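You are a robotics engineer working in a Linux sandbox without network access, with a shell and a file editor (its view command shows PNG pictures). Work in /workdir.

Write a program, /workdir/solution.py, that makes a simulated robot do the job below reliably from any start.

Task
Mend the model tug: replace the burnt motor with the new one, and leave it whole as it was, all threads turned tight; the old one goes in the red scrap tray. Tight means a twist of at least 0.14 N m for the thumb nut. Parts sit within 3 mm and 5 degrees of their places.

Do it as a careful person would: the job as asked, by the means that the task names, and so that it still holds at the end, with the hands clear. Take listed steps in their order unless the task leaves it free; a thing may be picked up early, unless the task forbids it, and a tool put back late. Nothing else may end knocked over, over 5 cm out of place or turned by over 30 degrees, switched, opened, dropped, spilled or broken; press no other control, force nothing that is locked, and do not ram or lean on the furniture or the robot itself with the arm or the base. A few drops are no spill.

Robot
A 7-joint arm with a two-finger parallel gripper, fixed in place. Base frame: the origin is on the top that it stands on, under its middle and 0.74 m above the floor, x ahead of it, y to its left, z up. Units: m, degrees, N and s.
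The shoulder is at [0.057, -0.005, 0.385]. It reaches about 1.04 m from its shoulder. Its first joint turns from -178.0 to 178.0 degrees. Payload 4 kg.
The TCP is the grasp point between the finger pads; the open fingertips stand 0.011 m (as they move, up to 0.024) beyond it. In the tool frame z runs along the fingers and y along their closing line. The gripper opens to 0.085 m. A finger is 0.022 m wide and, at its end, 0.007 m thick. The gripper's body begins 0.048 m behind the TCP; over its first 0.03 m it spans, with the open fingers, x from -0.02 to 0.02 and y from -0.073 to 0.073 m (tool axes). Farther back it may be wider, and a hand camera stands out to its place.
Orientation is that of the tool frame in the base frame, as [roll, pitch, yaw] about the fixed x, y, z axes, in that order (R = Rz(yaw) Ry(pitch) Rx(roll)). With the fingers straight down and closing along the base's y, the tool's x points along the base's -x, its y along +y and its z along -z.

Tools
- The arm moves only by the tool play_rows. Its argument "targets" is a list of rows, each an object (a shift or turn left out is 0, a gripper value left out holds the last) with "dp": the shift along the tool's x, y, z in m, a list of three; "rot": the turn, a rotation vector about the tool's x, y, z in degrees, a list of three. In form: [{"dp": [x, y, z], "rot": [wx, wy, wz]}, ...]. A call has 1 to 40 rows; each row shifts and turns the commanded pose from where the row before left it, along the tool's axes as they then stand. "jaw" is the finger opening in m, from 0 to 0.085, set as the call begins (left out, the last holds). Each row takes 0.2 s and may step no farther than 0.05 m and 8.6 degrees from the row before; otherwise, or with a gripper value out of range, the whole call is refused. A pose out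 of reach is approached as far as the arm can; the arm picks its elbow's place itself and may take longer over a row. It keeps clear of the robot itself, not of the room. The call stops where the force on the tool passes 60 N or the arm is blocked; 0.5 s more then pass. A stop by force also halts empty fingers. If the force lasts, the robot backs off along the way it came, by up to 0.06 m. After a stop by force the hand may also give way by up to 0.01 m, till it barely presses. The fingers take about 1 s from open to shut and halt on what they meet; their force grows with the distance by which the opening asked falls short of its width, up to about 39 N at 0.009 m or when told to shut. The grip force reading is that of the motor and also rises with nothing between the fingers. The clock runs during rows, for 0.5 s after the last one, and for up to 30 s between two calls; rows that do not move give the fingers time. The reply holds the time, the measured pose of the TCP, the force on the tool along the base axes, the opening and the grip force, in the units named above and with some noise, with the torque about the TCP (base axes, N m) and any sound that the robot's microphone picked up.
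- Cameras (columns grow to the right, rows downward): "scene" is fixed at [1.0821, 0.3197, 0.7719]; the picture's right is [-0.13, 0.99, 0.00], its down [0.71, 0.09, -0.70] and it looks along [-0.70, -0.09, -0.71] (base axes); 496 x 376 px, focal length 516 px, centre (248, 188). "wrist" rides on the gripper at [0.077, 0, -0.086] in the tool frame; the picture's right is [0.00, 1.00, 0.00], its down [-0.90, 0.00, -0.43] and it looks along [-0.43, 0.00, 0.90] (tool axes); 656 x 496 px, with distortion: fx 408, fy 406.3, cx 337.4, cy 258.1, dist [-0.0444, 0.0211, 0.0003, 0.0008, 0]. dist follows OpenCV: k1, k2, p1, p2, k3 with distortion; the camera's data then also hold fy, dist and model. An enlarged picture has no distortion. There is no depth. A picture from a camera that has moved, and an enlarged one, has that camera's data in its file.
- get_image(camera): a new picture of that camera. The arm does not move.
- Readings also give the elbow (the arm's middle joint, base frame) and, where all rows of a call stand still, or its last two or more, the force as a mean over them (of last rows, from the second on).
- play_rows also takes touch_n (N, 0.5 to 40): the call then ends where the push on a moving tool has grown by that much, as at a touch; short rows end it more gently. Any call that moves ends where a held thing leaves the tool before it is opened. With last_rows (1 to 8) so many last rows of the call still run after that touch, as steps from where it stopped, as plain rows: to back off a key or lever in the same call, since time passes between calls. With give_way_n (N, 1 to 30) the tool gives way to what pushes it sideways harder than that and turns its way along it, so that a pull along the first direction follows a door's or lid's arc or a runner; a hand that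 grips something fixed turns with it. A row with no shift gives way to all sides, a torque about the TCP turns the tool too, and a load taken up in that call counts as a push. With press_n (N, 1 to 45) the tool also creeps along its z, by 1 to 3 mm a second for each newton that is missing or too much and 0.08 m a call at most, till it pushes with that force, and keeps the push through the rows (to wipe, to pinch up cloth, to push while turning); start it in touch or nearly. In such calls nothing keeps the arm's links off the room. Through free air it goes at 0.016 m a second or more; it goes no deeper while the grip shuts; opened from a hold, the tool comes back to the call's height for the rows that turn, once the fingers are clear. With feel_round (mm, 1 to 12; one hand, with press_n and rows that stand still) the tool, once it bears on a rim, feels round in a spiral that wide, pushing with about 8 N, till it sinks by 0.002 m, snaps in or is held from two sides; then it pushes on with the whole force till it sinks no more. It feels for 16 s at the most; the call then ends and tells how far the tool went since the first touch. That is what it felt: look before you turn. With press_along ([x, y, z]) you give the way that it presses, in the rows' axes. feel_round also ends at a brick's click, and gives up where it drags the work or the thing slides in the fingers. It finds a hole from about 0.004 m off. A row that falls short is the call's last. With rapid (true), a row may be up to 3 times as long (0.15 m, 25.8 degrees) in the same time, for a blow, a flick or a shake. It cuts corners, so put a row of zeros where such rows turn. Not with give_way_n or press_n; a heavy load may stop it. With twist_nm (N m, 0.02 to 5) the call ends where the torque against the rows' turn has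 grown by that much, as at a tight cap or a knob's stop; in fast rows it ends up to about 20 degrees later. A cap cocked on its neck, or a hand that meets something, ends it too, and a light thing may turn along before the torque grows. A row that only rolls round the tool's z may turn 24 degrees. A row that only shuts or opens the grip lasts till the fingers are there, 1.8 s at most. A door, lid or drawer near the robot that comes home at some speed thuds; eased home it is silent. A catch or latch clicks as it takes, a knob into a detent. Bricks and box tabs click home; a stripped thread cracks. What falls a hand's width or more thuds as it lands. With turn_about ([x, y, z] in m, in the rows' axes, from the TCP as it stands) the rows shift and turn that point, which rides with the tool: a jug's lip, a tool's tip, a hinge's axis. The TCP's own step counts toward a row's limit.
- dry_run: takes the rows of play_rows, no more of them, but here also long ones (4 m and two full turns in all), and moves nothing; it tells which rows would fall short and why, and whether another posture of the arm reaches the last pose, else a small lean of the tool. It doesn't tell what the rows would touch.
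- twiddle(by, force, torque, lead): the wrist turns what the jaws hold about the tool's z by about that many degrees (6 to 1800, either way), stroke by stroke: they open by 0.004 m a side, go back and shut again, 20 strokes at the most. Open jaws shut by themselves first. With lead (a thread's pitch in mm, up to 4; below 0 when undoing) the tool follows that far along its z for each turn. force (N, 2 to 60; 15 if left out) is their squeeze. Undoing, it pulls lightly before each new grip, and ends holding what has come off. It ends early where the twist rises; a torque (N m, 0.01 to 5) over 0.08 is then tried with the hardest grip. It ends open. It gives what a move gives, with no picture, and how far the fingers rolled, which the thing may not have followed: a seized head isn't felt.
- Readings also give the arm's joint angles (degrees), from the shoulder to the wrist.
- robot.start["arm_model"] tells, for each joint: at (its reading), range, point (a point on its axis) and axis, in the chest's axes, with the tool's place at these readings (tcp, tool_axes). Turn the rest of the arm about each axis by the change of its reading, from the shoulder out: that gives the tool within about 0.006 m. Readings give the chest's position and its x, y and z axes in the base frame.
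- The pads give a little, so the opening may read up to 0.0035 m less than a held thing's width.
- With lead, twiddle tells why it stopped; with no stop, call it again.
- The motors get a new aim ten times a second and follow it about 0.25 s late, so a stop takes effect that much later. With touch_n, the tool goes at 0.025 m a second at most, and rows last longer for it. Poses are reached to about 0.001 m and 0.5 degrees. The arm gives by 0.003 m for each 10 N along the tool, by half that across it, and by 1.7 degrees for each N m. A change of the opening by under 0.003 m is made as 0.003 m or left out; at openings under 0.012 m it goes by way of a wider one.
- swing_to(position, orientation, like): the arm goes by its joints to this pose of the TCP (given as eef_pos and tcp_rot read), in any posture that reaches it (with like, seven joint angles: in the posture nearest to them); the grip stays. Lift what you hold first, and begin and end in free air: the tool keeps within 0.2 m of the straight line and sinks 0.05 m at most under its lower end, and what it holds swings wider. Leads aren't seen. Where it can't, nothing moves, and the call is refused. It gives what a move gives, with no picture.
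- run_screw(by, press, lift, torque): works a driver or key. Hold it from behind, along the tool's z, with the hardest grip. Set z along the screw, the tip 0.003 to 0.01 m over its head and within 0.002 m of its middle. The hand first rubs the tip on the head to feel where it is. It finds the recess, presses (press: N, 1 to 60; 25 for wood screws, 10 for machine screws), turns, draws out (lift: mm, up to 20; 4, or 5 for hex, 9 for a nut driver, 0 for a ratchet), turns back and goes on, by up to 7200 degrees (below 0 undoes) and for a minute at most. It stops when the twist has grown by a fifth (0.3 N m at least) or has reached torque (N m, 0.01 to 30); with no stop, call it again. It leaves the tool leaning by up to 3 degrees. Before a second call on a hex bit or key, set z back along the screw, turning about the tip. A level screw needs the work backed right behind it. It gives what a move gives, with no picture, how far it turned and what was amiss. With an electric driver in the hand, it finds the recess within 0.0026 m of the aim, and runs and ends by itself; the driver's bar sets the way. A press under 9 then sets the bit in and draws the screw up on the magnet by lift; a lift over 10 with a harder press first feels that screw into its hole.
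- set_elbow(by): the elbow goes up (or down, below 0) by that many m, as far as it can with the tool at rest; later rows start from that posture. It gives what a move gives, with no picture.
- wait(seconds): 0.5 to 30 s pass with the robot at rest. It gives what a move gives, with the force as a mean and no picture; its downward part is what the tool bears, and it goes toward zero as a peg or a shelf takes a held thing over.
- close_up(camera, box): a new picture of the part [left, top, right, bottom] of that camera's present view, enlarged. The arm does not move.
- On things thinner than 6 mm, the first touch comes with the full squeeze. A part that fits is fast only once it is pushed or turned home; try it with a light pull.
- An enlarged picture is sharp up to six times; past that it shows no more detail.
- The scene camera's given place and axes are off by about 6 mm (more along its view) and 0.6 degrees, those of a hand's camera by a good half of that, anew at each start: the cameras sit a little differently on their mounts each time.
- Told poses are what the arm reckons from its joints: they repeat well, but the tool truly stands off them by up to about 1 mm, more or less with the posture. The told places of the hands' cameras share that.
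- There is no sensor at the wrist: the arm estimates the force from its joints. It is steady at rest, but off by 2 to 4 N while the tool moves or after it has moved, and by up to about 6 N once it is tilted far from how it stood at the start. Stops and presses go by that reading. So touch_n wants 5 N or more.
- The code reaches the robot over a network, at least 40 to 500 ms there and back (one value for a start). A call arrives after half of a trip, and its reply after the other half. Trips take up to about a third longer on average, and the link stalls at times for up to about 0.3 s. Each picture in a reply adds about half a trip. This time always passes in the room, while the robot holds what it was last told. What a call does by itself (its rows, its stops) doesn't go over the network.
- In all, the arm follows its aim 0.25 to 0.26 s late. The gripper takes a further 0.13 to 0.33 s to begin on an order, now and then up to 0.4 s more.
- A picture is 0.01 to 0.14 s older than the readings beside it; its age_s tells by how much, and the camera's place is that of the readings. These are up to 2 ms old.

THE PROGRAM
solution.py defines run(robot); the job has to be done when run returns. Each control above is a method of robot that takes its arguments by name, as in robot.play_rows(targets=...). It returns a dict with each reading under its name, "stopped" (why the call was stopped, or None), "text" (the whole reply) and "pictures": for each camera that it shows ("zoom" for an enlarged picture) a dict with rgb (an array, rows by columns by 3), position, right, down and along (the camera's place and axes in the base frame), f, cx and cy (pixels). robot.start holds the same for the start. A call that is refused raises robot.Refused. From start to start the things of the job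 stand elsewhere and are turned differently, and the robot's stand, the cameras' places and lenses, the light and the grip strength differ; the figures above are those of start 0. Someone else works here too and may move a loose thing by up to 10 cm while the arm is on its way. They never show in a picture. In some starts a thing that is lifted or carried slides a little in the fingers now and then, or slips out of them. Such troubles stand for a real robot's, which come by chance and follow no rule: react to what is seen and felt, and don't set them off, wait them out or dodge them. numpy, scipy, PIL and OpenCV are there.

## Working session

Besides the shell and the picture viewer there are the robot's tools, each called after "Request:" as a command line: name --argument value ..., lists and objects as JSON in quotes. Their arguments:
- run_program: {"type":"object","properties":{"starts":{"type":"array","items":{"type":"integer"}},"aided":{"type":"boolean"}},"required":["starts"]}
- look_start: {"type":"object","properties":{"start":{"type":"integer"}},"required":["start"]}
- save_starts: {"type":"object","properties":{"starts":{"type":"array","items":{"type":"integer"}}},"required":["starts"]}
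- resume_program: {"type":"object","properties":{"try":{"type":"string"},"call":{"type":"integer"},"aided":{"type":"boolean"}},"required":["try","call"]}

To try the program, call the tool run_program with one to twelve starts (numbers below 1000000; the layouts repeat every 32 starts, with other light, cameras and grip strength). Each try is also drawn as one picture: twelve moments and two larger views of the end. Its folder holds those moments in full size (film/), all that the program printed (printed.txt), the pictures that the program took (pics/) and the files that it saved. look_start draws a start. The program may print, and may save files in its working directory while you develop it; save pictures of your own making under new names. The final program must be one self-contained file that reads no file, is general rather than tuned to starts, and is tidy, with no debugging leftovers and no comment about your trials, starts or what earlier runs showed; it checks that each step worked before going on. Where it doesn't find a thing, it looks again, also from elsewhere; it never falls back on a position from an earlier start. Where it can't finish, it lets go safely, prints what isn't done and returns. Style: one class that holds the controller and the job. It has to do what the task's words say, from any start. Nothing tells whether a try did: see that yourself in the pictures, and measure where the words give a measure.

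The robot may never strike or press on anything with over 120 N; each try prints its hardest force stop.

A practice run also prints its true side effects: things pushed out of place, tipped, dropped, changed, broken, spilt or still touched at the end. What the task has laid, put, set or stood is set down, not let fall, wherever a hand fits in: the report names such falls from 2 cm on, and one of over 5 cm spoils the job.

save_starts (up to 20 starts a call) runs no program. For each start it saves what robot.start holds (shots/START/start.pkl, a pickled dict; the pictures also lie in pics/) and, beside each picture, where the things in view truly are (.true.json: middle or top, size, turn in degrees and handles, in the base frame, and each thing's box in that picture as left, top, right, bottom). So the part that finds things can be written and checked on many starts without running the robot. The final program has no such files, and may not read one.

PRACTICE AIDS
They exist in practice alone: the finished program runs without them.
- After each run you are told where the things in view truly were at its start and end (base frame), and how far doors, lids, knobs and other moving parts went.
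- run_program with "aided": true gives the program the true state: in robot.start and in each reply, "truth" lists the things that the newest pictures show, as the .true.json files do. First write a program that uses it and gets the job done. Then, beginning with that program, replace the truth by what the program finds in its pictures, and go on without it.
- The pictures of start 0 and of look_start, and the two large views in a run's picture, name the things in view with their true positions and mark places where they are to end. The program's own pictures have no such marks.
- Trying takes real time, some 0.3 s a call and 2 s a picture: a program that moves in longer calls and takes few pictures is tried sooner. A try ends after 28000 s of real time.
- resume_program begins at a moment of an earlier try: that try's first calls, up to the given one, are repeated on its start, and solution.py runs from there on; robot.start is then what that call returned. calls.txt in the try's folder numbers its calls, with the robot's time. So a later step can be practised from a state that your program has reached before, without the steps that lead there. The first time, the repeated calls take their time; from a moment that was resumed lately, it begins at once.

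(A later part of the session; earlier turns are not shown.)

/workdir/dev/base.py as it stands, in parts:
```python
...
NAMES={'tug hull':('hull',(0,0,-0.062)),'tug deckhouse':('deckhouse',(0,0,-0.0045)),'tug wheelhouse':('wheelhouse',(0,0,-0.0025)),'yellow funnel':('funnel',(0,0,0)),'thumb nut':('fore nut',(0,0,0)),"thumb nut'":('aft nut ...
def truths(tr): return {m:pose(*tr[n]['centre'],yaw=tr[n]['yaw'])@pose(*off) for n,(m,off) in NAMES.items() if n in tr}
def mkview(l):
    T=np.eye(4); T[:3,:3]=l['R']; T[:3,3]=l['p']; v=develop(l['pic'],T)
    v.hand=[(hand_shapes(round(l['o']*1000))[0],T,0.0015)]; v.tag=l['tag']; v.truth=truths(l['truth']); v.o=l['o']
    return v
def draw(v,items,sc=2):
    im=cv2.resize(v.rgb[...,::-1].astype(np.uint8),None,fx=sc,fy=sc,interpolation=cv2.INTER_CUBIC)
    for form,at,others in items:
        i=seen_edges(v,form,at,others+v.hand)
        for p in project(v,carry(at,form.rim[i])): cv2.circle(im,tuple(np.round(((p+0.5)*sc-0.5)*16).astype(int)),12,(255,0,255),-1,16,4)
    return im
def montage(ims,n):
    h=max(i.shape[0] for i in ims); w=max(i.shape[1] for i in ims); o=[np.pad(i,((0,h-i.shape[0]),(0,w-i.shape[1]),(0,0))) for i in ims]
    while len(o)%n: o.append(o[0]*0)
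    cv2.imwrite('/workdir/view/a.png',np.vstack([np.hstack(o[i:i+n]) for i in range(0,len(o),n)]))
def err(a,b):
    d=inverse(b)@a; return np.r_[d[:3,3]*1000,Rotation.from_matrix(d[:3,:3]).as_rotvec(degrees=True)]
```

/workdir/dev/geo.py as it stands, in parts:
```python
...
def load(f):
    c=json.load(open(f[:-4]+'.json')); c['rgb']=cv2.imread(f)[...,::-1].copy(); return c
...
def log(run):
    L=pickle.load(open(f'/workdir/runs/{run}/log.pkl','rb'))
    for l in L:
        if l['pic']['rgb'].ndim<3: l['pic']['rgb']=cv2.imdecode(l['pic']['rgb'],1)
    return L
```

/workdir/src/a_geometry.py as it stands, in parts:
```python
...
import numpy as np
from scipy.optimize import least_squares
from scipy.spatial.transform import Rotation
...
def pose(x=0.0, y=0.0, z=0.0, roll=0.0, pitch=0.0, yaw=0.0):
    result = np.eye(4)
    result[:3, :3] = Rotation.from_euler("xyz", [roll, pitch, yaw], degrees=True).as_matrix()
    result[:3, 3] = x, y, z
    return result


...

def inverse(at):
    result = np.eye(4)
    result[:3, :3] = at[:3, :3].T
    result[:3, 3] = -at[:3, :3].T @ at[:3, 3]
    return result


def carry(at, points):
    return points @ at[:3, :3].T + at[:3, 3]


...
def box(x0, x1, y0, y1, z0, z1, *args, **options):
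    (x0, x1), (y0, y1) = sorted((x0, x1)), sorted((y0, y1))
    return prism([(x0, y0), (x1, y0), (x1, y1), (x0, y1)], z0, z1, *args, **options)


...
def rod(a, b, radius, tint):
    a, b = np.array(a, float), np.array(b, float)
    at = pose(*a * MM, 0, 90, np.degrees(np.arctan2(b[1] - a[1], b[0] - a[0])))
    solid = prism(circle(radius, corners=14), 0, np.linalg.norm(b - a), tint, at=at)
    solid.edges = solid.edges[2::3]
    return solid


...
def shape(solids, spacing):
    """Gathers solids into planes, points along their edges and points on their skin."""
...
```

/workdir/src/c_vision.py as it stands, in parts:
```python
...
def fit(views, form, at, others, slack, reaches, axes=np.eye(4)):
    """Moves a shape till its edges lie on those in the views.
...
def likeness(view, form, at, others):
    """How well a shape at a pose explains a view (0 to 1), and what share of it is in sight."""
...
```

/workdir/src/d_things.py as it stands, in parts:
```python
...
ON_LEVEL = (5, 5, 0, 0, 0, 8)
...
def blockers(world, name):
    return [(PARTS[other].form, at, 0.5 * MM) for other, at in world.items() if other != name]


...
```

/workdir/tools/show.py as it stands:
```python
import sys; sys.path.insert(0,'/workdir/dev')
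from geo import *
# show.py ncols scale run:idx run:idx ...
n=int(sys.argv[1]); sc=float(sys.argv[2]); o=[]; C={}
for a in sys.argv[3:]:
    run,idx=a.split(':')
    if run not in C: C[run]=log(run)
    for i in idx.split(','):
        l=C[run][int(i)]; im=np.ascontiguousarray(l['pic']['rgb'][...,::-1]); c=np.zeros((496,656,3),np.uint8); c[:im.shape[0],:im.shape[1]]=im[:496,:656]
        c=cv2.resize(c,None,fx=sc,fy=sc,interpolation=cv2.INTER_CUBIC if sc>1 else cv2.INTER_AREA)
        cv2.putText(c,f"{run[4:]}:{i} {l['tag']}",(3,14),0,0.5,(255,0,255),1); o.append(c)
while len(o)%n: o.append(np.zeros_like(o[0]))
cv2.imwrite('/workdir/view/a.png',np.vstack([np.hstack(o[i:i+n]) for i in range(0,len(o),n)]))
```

```bash
cd /workdir && cat > /tmp/a.py <<'E'
exec(open('/workdir/dev/base.py').read())
for run,idx in (('022_start53',list(range(38,45))+list(range(53,69))+[77,78,79]),('022_start44',range(54,61))):
    L=pickle.load(open(f'runs/{run}/log.pkl','rb'))
    for i in idx:
        l=L[i]; tr=truths(l['truth']); B=l['board']
        T=np.eye(4); T[:3,:3]=l['R']; T[:3,3]=l['p']
        s=f"{i} t{l['tag']} o{l['o']*1000:.1f} tool{(inverse(B)@T)[:3,3]*1000} "
        for n in ('hull',l['held'] or 'clamp'):
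            if n in tr: s+=f" {n} true{(inverse(B)@tr[n])[:3,3]*1000}"
            if n in l['things']: s+=f" est{(inverse(B)@l['things'][n])[:3,3]*1000}"
        print(s)
E
python /tmp/a.py
```

```text
38 t399 o44.1 tool[ -0.89  -0.12 118.5 ]  est[-0.66 -0.09 -0.  ] est[-0.52 -0.06 99.  ]
39 t405 o44.1 tool[-190.08 -130.76   57.6 ]  est[-0.66 -0.09 -0.  ] est[-189.4  -130.18   38.1 ]
40 t412 o60.8 tool[-190.86 -130.69   68.7 ]  est[-0.66 -0.09 -0.  ] est[-190.   -130.     14.05]
41 t414 o60.8 tool[-190.15 -130.55   68.6 ]  est[-0.66 -0.09 -0.  ] est[-190.36 -130.18   14.05]
42 t421 o44.1 tool[-190.15 -130.12   33.9 ]  est[-0.66 -0.09 -0.  ] est[-190.41 -130.13   14.05]
43 t425 o44.1 tool[-188.88 -130.83   58.  ]  est[-0.66 -0.09 -0.  ] est[-189.18 -130.01   38.15]
44 t432 o52.6 tool[-185.91 -129.41   69.9 ]  est[-0.66 -0.09 -0.  ] est[-190.   -130.     14.05]
53 t499 o24.2 tool[-223.69   45.98   38.4 ]  est[-0.55  0.08 -0.  ] est[-185.95 -129.22   14.05]
54 t506 o24.2 tool[  1.87   0.38 129.4 ]  est[-0.55  0.08 -0.  ] est[ -0.93   0.63 110.92]
55 t510 o24.2 tool[  1.73  -1.6  118.  ]  est[-1.   -0.14 -0.  ] est[-2.02 -0.74 99.88]
56 t517 o32.4 tool[  2.93  -0.54 138.7 ]  est[-0.55 -0.05 -0.  ] est[-185.95 -129.22   14.05]
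57 t522 o60.5 tool[-185.84 -129.2    68.3 ]  est[-0.25 -0.1  -0.  ] est[-185.95 -129.22   14.05]
58 t526 o44.1 tool[-185.77 -129.55   34.5 ]  est[-0.25 -0.1  -0.  ] est[-186.18 -129.14   14.05]
59 t532 o44.1 tool[ -0.75  -1.25 151.7 ]  est[-0.25 -0.1  -0.  ] est[ -0.97  -0.39 131.25]
60 t537 o44.1 tool[ -1.1  -1.6 139.5]  est[-0.4   0.18 -0.  ] est[ -0.35   0.04 120.78]
61 t546 o44.1 tool[  2.22  -0.68 150.6 ]  est[ 2.76 -0.71 -0.  ] est[  1.82  -0.33 129.73]
62 t550 o44.1 tool[  2.58  -2.31 139.1 ]  est[ 2.41 -0.78 -0.  ] est[  2.28  -1.77 118.  ]
63 t558 o44.1 tool[  0.79 119.1   59.7 ]  est[ 0.46 -1.3  -0.  ] est[  0.48 119.9   39.08]
64 t565 o52.6 tool[  0.44 119.17  69.3 ]  est[ 0.46 -1.3  -0.  ] est[ -0.   120.    14.05]
65 t566 o52.6 tool[  0.51 120.09  69.2 ]  est[ 0.46 -1.3  -0.  ] est[  1.47 120.34  14.05]
66 t574 o44.1 tool[  1.64 120.52  33.9 ]  est[ 0.46 -1.3  -0.  ] est[  1.41 120.24  14.05]
67 t581 o44.1 tool[ -0.67  -1.89 139.9 ]  est[ 0.46 -1.3  -0.  ] est[ -1.    -1.17 120.05]
68 t590 o44.1 tool[-59.57 100.07  59.  ]  est[-59.92 100.77  39.15]
77 t661 o44.1 tool[ -0.6   -0.97 150.5 ]  est[-0.46  0.06 -0.33] est[ -0.7   -0.28 131.35]
78 t666 o44.1 tool[ -0.32  -1.96 139.9 ]  est[-0.73 -0.25 -0.33] est[ -1.06  -1.3  120.04]
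79 t672 o60.8 tool[ -0.32   0.16 154.2 ]  est[-0.51 -0.19 -0.33] est[-0.51 -0.19 98.67]
54 t470 o84.9 tool[237.16  49.5  139.9 ]  est[-0.3  -1.07 -0.  ] est[-89.81 109.39  14.05]
55 t478 o40.5 tool[128.56  99.48  73.6 ]  est[-0.3  -1.07 -0.  ] est[-89.81 109.39  14.05]
56 t487 o23.9 tool[128.46 101.08  39.1 ]  est[-0.3  -1.07 -0.  ] est[-89.81 109.39  14.05]
57 t493 o23.9 tool[235.46  51.4   70.5 ]  est[-0.3  -1.07 -0.  ] est[235.42  50.79  51.3 ]
58 t498 o23.9 tool[132.56  99.79  63.8 ]  est[-0.3  -1.07 -0.  ] est[132.52  99.18  44.6 ]
59 t505 o40.5 tool[129.66 100.79  74.4 ]  est[-0.3  -1.07 -0.  ] est[-89.81 109.39  14.05]
60 t509 o85.1 tool[234.66  50.8  202.  ]  est[-0.3  -1.07 -0.  ] est[-89.81 109.39  14.05]
```

```bash
cd /workdir && cat > /tmp/a.py <<'E'
exec(open('/workdir/dev/base.py').read())
L=pickle.load(open(f'runs/022_start53/log.pkl','rb'))
print(type(L[60]['truth']), str(L[60]['truth'])[:900]); print(L[60]['pic'].keys())
E
python /tmp/a.py; sed -n 1,40p dev/geo.py
```

```text
<class 'list'> [{'name': 'new motor', 'centre': [0.422, 0.291, 0.085], 'size': [0.051, 0.024, 0.02], 'yaw': 45.0, 'tilt': 0, 'foot_top_z': [0.075, 0.095]}, {'name': 'blue motor clamp', 'centre': [0.426, 0.293, 0.119], 'size': [0.1, 0.044, 0.008], 'yaw': 45.0, 'tilt': 1, 'foot_top_z': [0.114, 0.124]}, {'name': 'tug deckhouse', 'centre': [0.525, 0.196, 0.04], 'size': [0.127, 0.058, 0.06], 'yaw': 30.0, 'tilt': 0, 'foot_top_z': [0.01, 0.07]}, {'name': 'tug wheelhouse', 'centre': [0.554, 0.213, 0.081], 'size': [0.046, 0.044, 0.04], 'yaw': 30.0, 'tilt': 0, 'foot_top_z': [0.061, 0.101]}, {'name': 'yellow funnel', 'centre': [0.499, 0.181, 0.081], 'size': [0.028, 0.027, 0.04], 'yaw': 30.0, 'tilt': 0, 'foot_top_z': [0.061, 0.101]}, {'name': 'thumb nut', 'centre': [0.487, 0.356, 0.079], 'size':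 [0.022, 0.022, 0.014], 'yaw': 93.0, 'tilt': 0, 'foot_top_z': [0.072, 0.086]}, {'name': 'tug tray', 'top': [0.557, 0.497,
dict_keys(['position', 'right', 'down', 'along', 'f', 'cx', 'cy', 'fy', 'dist', 'model', 'age_s', 'rgb'])
import numpy as np, cv2, pickle, json
np.set_printoptions(precision=4, suppress=True, linewidth=160)
def proj(c,P):
    P=np.asarray(P,float); q=(P-np.array(c['position']))@np.array([c['right'],c['down'],c['along']]).T
    x,y=q[...,0]/q[...,2],q[...,1]/q[...,2]
    if 'dist' in c:
        k1,k2,p1,p2,k3=c['dist']; r=x*x+y*y; s=1+r*(k1+r*(k2+r*k3))
        x,y=x*s+2*p1*x*y+p2*(r+2*x*x),y*s+p1*(r+2*y*y)+2*p2*x*y
    return np.stack([c['f']*x+c['cx'],c.get('fy',c['f'])*y+c['cy']],-1)
def ray(c,uv):
    K=np.array([[c['f'],0,c['cx']],[0,c.get('fy',c['f']),c['cy']],[0,0,1]])
    x,y=cv2.undistortPoints(np.array([[uv]],float),K,np.array(c.get('dist',[0]*5),float))[0,0]
    d=x*np.array(c['right'])+y*np.array(c['down'])+np.array(c['along']); return np.array(c['position']),d/np.linalg.norm(d)
def onz(c,uv,z):
    o,d=ray(c,uv); return o+d*(z-o[2])/d[2]
def tri(obs):
    A=np.zeros((3,3)); b=np.zeros(3)
    for c,uv in obs:
        o,d=ray(c,uv); M=np.eye(3)-np.outer(d,d); A+=M; b+=M@o
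    return np.linalg.solve(A,b)
def load(f):
    c=json.load(open(f[:-4]+'.json')); c['rgb']=cv2.imread(f)[...,::-1].copy(); return c
def start(s): return pickle.load(open(f'/workdir/shots/{s}/start.pkl','rb'))
def log(run):
    L=pickle.load(open(f'/workdir/runs/{run}/log.pkl','rb'))
    for l in L:
        if l['pic']['rgb'].ndim<3: l['pic']['rgb']=cv2.imdecode(l['pic']['rgb'],1)
    return L
```

```bash
cd /workdir && python - <<'E'
import re
s=open('dev/base.py').read()
s=s.replace('''def truths(tr): return {m:pose(*tr[n]['centre'],yaw=tr[n]['yaw'])@pose(*off) for n,(m,off) in NAMES.items() if n in tr}''',
'''def truths(tr):
    if not tr: return {}
    if isinstance(tr,list):
        d={}
        for t in tr: d[t['name']+"'"*(t['name'] in d)]=t
        tr=d
    return {m:pose(*tr[n]['centre'],yaw=tr[n]['yaw'])@pose(*off) for n,(m,off) in NAMES.items() if n in tr and 'centre' in tr[n]}
def logview(l):
    v=mkview(l); v.at=v.told@l['mount']; v.things=l['things']; v.board=l['board']; v.held=l['held']; return v''')
open('dev/base.py','w').write(s)
E
cat > /tmp/a.py <<'E'
exec(open('/workdir/dev/base.py').read())
for run,idx in (('022_start53',list(range(38,45))+list(range(53,69))+[77,78,79]),('022_start44',range(54,61))):
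    L=pickle.load(open(f'runs/{run}/log.pkl','rb'))
    for i in idx:
        l=L[i]; tr=truths(l['truth']); B=l['board']
        T=np.eye(4); T[:3,:3]=l['R']; T[:3,3]=l['p']
        s=f"{i} t{l['tag']} o{l['o']*1000:.1f} tool{(inverse(B)@T)[:3,3]*1000} "
        for n in ('hull',l['held'] or 'clamp'):
            if n in tr: s+=f" {n} true{np.round(err(tr[n],B)[[0,1,2,5]],1)}"
            if n in l['things']: s+=f" est{np.round(err(l['things'][n],B)[[0,1,2,5]],1)}"
        print(s)
E
python /tmp/a.py; python tools/show.py 3 0.8 022_start53:43,44,59,60,61,62,67,78 022_start44:58
```

```text
38 t399 o44.1 tool[ -0.89  -0.12 118.5 ]  hull true[-0.5 -0.3 -0.   0.1] est[-0.7 -0.1 -0.   0.3] clamp true[-0.5 -0.3 99.   0.1] est[-0.5 -0.1 99.   0.4]
39 t405 o44.1 tool[-190.08 -130.76   57.6 ]  hull true[-0.5 -0.3 -0.   0.1] est[-0.7 -0.1 -0.   0.3] clamp true[-189.9 -130.7   38.     0.1] est[-189.4 -130.2   38.1    0. ]
40 t412 o60.8 tool[-190.86 -130.69   68.7 ]  hull true[-0.5 -0.3 -0.   0.1] est[-0.7 -0.1 -0.   0.3] clamp true[-189.9 -130.7   14.     0.1] est[-190. -130.   14.    0.]
41 t414 o60.8 tool[-190.15 -130.55   68.6 ]  hull true[-0.5 -0.3 -0.   0.1] est[-0.7 -0.1 -0.   0.3] clamp true[-189.9 -130.7   14.     0.1] est[-190.4 -130.2   14.    -0. ]
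42 t421 o44.1 tool[-190.15 -130.12   33.9 ]  hull true[-0.5 -0.3 -0.   0.1] est[-0.7 -0.1 -0.   0.3] clamp true[-190.6 -130.    14.     0.1] est[-190.4 -130.1   14.    -0.1]
43 t425 o44.1 tool[-188.88 -130.83   58.  ]  hull true[-0.5 -0.3 -0.   0.1] est[-0.7 -0.1 -0.   0.3] clamp true[-189.2 -131.4   38.     0.1] est[-189.2 -130.    38.1    0. ]
44 t432 o52.6 tool[-185.91 -129.41   69.9 ]  hull true[-0.5 -0.3 -0.   0.1] est[-0.7 -0.1 -0.   0.3] clamp true[-186.3 -130.    14.     1.1] est[-190. -130.   14.    0.]
53 t499 o24.2 tool[-223.69   45.98   38.4 ]  hull true[-0.5 -0.3 -0.   0.1] est[-0.5  0.1 -0.   0.2] clamp true[-186.3 -130.    14.     1.1] est[-185.9 -129.2   14.     0.6]
54 t506 o24.2 tool[  1.87   0.38 129.4 ]  hull true[-0.5 -0.3 -0.   0.1] est[-0.5  0.1 -0.   0.2] new motor true[ -2.1   1.1 111.    0.1] est[ -0.9   0.6 110.9   0.3]
55 t510 o24.2 tool[  1.73  -1.6  118.  ]  hull true[-0.5 -0.3 -0.   0.1] est[-1.  -0.1 -0.   0.2] new motor true[ -2.1  -1.7 100.    0.1] est[-2.  -0.7 99.9 -0. ]
56 t517 o32.4 tool[  2.93  -0.54 138.7 ]  hull true[-0.5 -0.3 -0.   0.1] est[-0.5 -0.  -0.   0.3] clamp true[-186.3 -130.    14.     1.1] est[-185.9 -129.2   14.     0.6]
57 t522 o60.5 tool[-185.84 -129.2    68.3 ]  hull true[-0.5 -0.3 -0.   0.1] est[-0.2 -0.1 -0.   0.4] clamp true[-186.3 -130.    14.     1.1] est[-185.9 -129.2   14.     0.6]
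58 t526 o44.1 tool[-185.77 -129.55   34.5 ]  hull true[-0.5 -0.3 -0.   0.1] est[-0.2 -0.1 -0.   0.4] clamp true[-185.6 -129.3   14.     0.1] est[-186.2 -129.1   14.     0.6]
59 t532 o44.1 tool[ -0.75  -1.25 151.7 ]  hull true[-0.5 -0.3 -0.   0.1] est[-0.2 -0.1 -0.   0.4] clamp true[ -0.5  -0.3 131.    1.1] est[ -1.   -0.4 131.2   0.5]
60 t537 o44.1 tool[ -1.1  -1.6 139.5]  hull true[-0.5 -0.3 -0.   0.1] est[-0.4  0.2 -0.   0.2] clamp true[ -1.9  -1.7 119.    0.1] est[ -0.3   0.  120.8  -0. ]
61 t546 o44.1 tool[  2.22  -0.68 150.6 ]  hull true[-0.5 -0.3 -0.   0.1] est[ 2.8 -0.7 -0.  -0.6] clamp true[  1.6  -1.  130.   -0.9] est[  1.8  -0.3 129.7  -0.5]
62 t550 o44.1 tool[  2.58  -2.31 139.1 ]  hull true[-0.5 -0.3 -0.   0.1] est[ 2.4 -0.8 -0.  -1.1] clamp true[  2.3  -1.7 119.   -0.9] est[  2.3  -1.8 118.   -0.9]
63 t558 o44.1 tool[  0.79 119.1   59.7 ]  hull true[-0.5 -0.3 -0.   0.1] est[ 0.5 -1.3 -0.  -1.9] clamp true[  0.7 118.5  40.    0.1] est[  0.5 119.9  39.1  -0.1]
64 t565 o52.6 tool[  0.44 119.17  69.3 ]  hull true[-0.5 -0.3 -0.   0.1] est[ 0.5 -1.3 -0.  -1.9] clamp true[  0.7 119.9  14.    0.1] est[ -0.  120.   14.1   0. ]
65 t566 o52.6 tool[  0.51 120.09  69.2 ]  hull true[-0.5 -0.3 -0.   0.1] est[ 0.5 -1.3 -0.  -1.9] clamp true[  0.7 119.9  14.    0.1] est[  1.5 120.3  14.    0.4]
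66 t574 o44.1 tool[  1.64 120.52  33.9 ]  hull true[-0.5 -0.3 -0.   0.1] est[ 0.5 -1.3 -0.  -1.9] clamp true[  1.4 120.6  14.    0.1] est[  1.4 120.2  14.    0.4]
67 t581 o44.1 tool[ -0.67  -1.89 139.9 ]  hull true[-0.5 -0.3 -0.   0.1] est[ 0.5 -1.3 -0.  -1.9] clamp true[ -1.9  -1.7 120.   -1.9] est[ -1.   -1.2 120.1  -2. ]
68 t590 o44.1 tool[-59.57 100.07  59.  ]  hull true[-0.5 -0.3 -0.   0.1] clamp true[-60.1 100.   39.    0.1] est[-59.9 100.8  39.2   0.1]
77 t661 o44.1 tool[ -0.6   -0.97 150.5 ]  hull true[-0.5 -0.3 -0.   0.1] est[-0.5  0.1 -0.3  0.3] clamp true[ -1.2  -1.  131.    1.1] est[ -0.7  -0.3 131.3   0.6]
78 t666 o44.1 tool[ -0.32  -1.96 139.9 ]  hull true[-0.5 -0.3 -0.   0.1] est[-0.7 -0.2 -0.3  0.3] clamp true[ -0.5  -1.7 120.    0.1] est[ -1.1  -1.3 120.    0.3]
79 t672 o60.8 tool[ -0.32   0.16 154.2 ]  hull true[-0.5 -0.3 -0.   0.1] est[-0.5 -0.2 -0.3  0.2] clamp true[-0.5 -0.3 99.   0.1] est[-0.5 -0.2 98.7  0.2]
54 t470 o84.9 tool[237.16  49.5  139.9 ]  hull true[-0.4 -0.9  0.   0. ] est[-0.3 -1.1 -0.   0.3] clamp true[-90.4 109.1  14.    0. ] est[-89.8 109.4  14.    0.3]
55 t478 o40.5 tool[128.56  99.48  73.6 ]  hull true[-0.4 -0.9  0.   0. ] est[-0.3 -1.1 -0.   0.3] est[-89.8 109.4  14.    0.3]
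56 t487 o23.9 tool[128.46 101.08  39.1 ]  hull true[-0.4 -0.9  0.   0. ] est[-0.3 -1.1 -0.   0.3] est[-89.8 109.4  14.    0.3]
57 t493 o23.9 tool[235.46  51.4   70.5 ]  hull true[-0.4 -0.9  0.   0. ] est[-0.3 -1.1 -0.   0.3] burnt motor true[235.1  51.1  51.    0. ] est[235.4  50.8  51.3  -0.1]
58 t498 o23.9 tool[132.56  99.79  63.8 ]  hull true[-0.4 -0.9  0.   0. ] est[-0.3 -1.1 -0.   0.3] burnt motor true[132.1  99.1  45.    0. ] est[132.5  99.2  44.6  -0. ]
59 t505 o40.5 tool[129.66 100.79  74.4 ]  hull true[-0.4 -0.9  0.   0. ] est[-0.3 -1.1 -0.   0.3] est[-89.8 109.4  14.    0.3]
60 t509 o85.1 tool[234.66  50.8  202.  ]  hull true[-0.4 -0.9  0.   0. ] est[-0.3 -1.1 -0.   0.3] clamp true[-90.4 109.1  14.    0. ] est[-89.8 109.4  14.    0.3]
```

View /workdir/view/a.png

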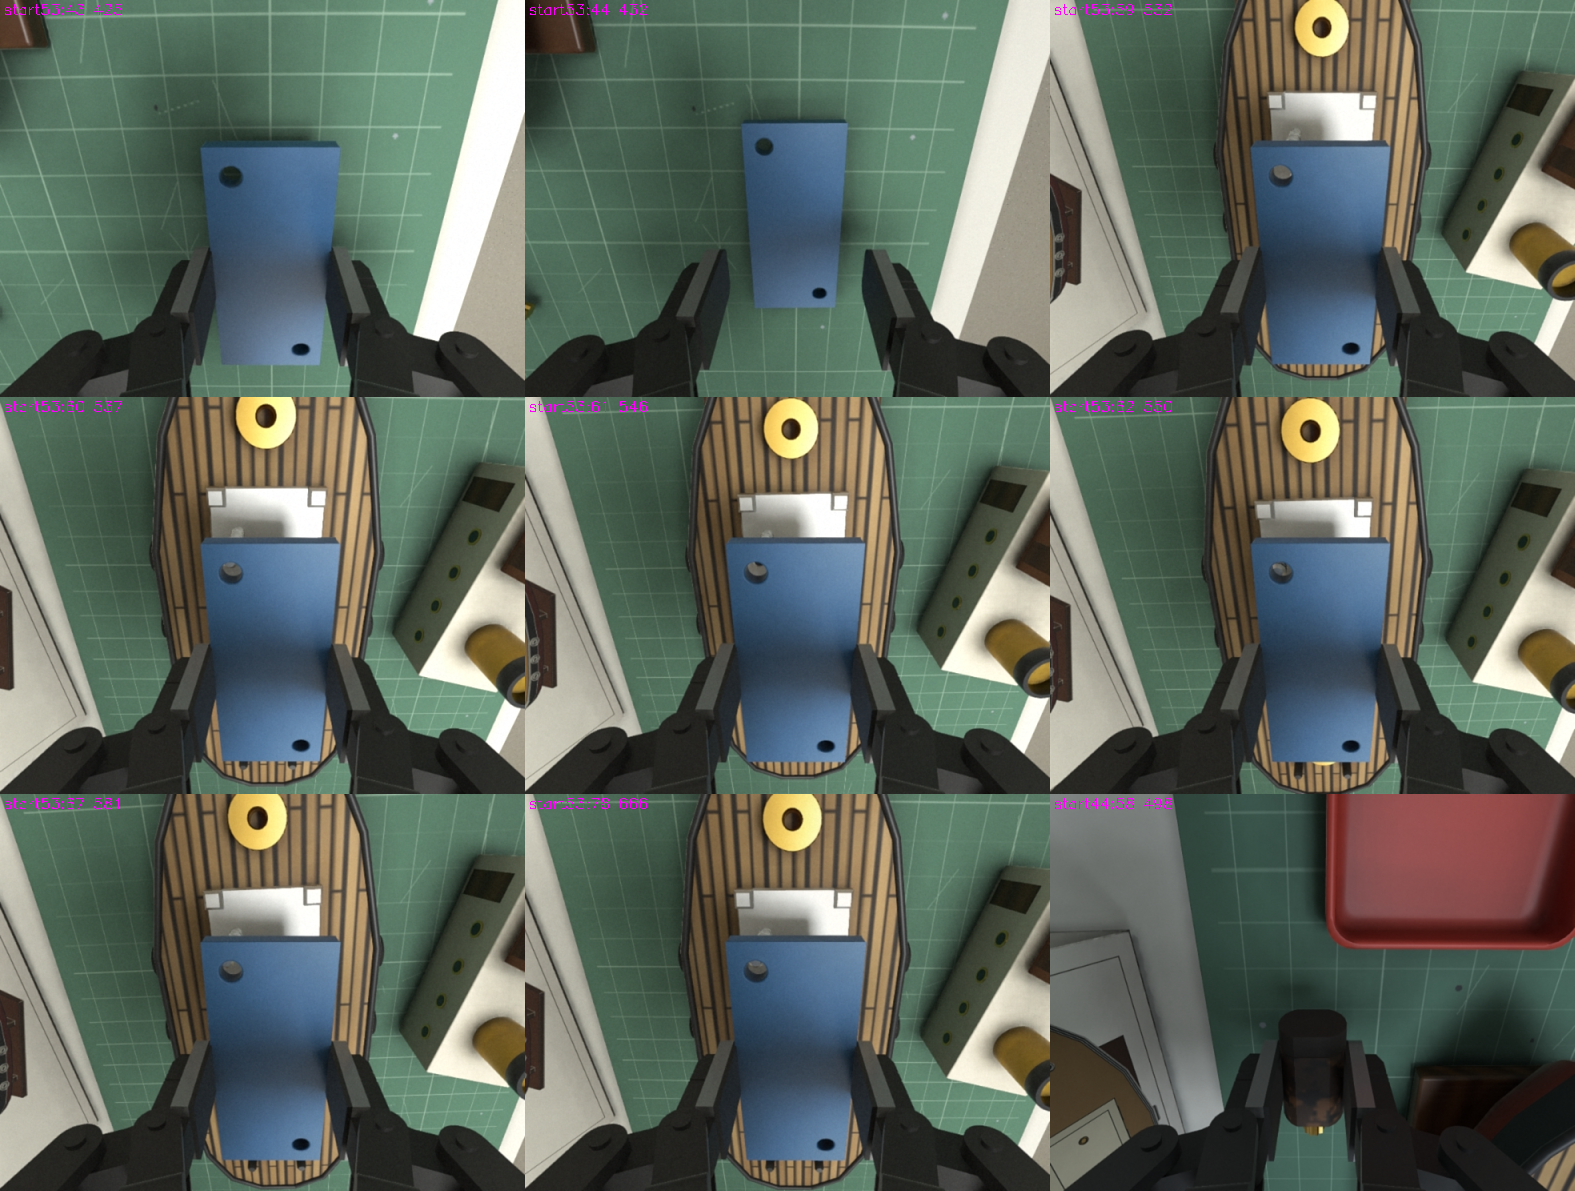

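```bash
cd /workdir && cat > /tmp/a.py <<'E'
exec(open('/workdir/dev/base.py').read())
L=pickle.load(open(f'runs/022_start53/log.pkl','rb'))
for i in (10,20,30,38,40,43,55,60,62,67,79):
    print(i,{n:'%.1e'%abs(a[:3,:3].T@a[:3,:3]-np.eye(3)).max() for n,a in L[i]['things'].items() if n in('hull','clamp','fore nut')})
E
python /tmp/a.py; python tools/show.py 3 0.8 022_start44:5,6,7,12,13,57 022_start53:7,8,50
```

```text
10 {'hull': '1.1e-15', 'clamp': '1.1e-15', 'fore nut': '1.1e-15'}
20 {'hull': '9.5e-14', 'clamp': '9.5e-14', 'fore nut': '9.5e-14'}
30 {'hull': '5.6e-09', 'clamp': '5.6e-09', 'fore nut': '6.4e-09'}
38 {'hull': '3.7e-05', 'clamp': '1.1e-04', 'fore nut': '3.7e-05'}
40 {'hull': '3.7e-05', 'fore nut': '3.7e-05', 'clamp': '2.0e-03'}
43 {'hull': '3.7e-05', 'fore nut': '3.7e-05', 'clamp': '5.5e-02'}
55 {'hull': '3.3e-04', 'fore nut': '3.3e-04', 'clamp': '8.9e-16'}
60 {'hull': '9.0e-03', 'fore nut': '9.0e-03', 'clamp': '4.0e-14'}
62 {'hull': '8.4e-02', 'fore nut': '8.4e-02', 'clamp': '3.3e-13'}
67 {'hull': '2.8e-01', 'fore nut': '2.8e-01', 'clamp': '1.6e-10'}
79 {'hull': '3.4e-15', 'fore nut': '6.5e-01', 'clamp': '4.1e-06'}
```

View /workdir/view/a.png

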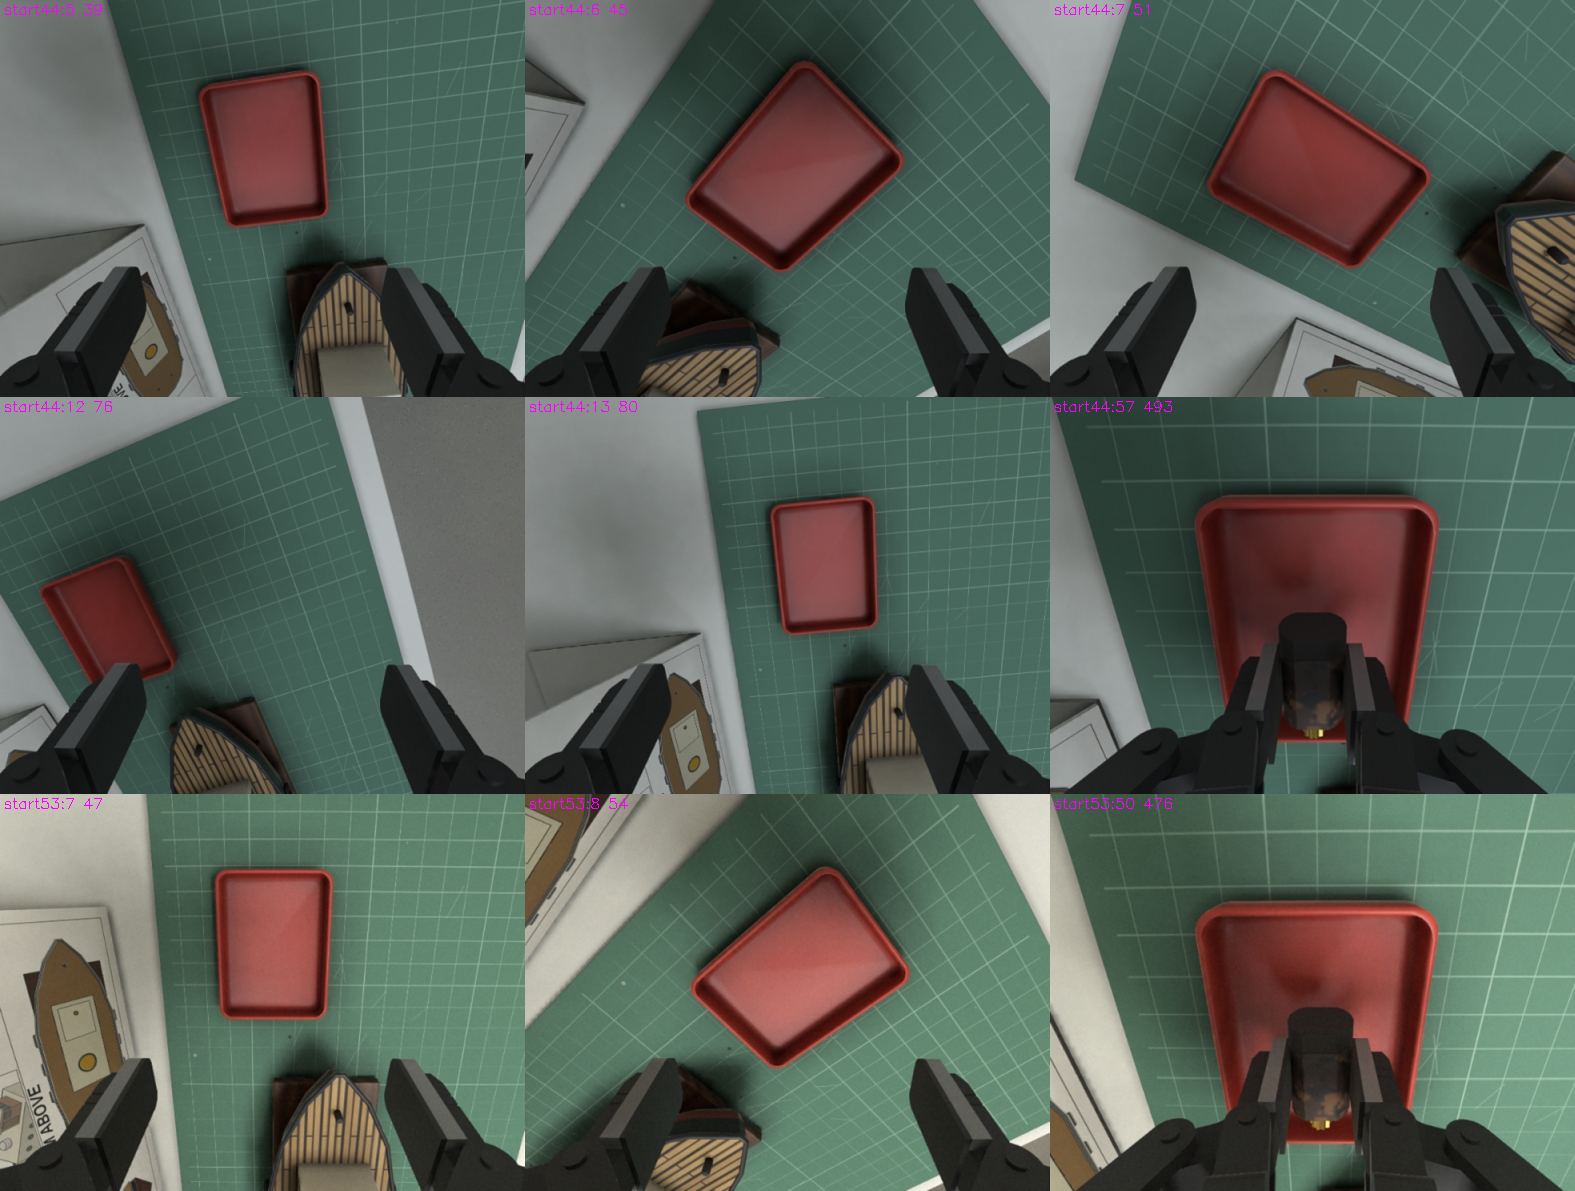

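```bash
cd /workdir && python - <<'E'
s=open('src/a_geometry.py').read()
a=s.index('def inverse(at):'); b=s.index('def carry(')
s=s[:a]+s[b:]
s=s.replace('from scipy.optimize','from numpy.linalg import inv as inverse\nfrom scipy.optimize')
open('src/a_geometry.py','w').write(s)
E
cat > /tmp/a.py <<'E'
exec(open('/workdir/dev/base.py').read())
from scipy.optimize import minimize
V=[]
for run,idx in (('022_start44',(5,6,7,12,13,57)),('022_start53',(7,8,9,50))):
    L=geo.log(run)
    for i in idx:
        v=logview(L[i]); t=[t for t in L[i]['truth'] if 'tray' in t['name']]
        if i in (5,7): print(t)
        v.tray=v.board@pose(0.235,0.050); v.others=blockers(v.things,'tray'); V.append(v)
def model(a,b,c,r,z):
    ang=np.radians(np.arange(0,91,30))
    q=np.c_[a-c+c*np.cos(ang),b-c+c*np.sin(ang)]
    rim=list(np.r_[q,q[::-1]*(-1,1),-q,q[::-1]*(1,-1)])
    return shape([box(-55, 55, -40, 40, 10, 14, "red", seen=False),
            *[box(55 * s, 58.5 * s, -38, 38, 14, 30, "red",seen=False) for s in (1, -1)],
            *[box(-53, 53, 40 * s, 43.5 * s, 14, 30, "red",seen=False) for s in (1, -1)]]+
            [rod((*p,z),(*n,z),r,"red") for p,n in zip(rim,rim[1:]+rim[:1])],4)
def score(x,show=False):
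    f=model(*x); out=[]; ims=[]
    for v in V:
        at=fit([v],f,v.tray,v.others,ON_LEVEL,(4,3,2)); out.append(likeness(v,f,at,v.others)[0])
        if show: ims.append(draw(v,[(f,at,v.others)],1)); print(err(at,v.board)[[0,1,5]],round(out[-1],2))
    if show: montage(ims[:9],3)
    return -np.mean(out)
x=np.array([58,43,7,2,30.])
print(score(x))
r=minimize(score,x,method='Nelder-Mead',options=dict(maxfev=150,initial_simplex=np.r_[[x],x+np.diag([1,1,2,.4,-1])]))
print(r.x,r.fun); score(r.x,True)
E
python /tmp/a.py
```

```text
[{'name': 'tug tray', 'top': [0.745, -0.093, 0.014], 'size': [0.114, 0.084], 'yaw': 0.0}, {'name': 'red scrap tray', 'centre': [0.745, -0.093, 0.021], 'size': [0.12, 0.09, 0.022], 'yaw': 0.0, 'tilt': 0, 'foot_top_z': [0.01, 0.032]}]
[{'name': 'tug tray', 'top': [0.745, -0.093, 0.014], 'size': [0.114, 0.084], 'yaw': 0.0}, {'name': 'red scrap tray', 'centre': [0.745, -0.093, 0.021], 'size': [0.12, 0.09, 0.022], 'yaw': 0.0, 'tilt': 0, 'foot_top_z': [0.01, 0.032]}]
[{'name': 'tug tray', 'top': [0.557, 0.496, 0.014], 'size': [0.114, 0.084], 'yaw': 45.0}, {'name': 'red scrap tray', 'centre': [0.557, 0.496, 0.021], 'size': [0.12, 0.09, 0.022], 'yaw': 45.0, 'tilt': 0, 'foot_top_z': [0.01, 0.032]}]
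-0.6312952481970785
[58.4  43.59  7.83  1.99 29.5 ] -0.7266263403472102
[234.81  50.21  -0.1 ] 0.69
[234.62  49.83   0.07] 0.78
[234.73  49.96  -0.09] 0.72
[234.67  50.51   0.09] 0.61
[234.6   49.99  -0.04] 0.79
[236.02  50.06   0.11] 0.67
[234.38  50.38  -0.03] 0.77
[234.13  51.07   0.14] 0.73
[234.4   50.27   0.  ] 0.78
[235.57  50.57   0.11] 0.71
```

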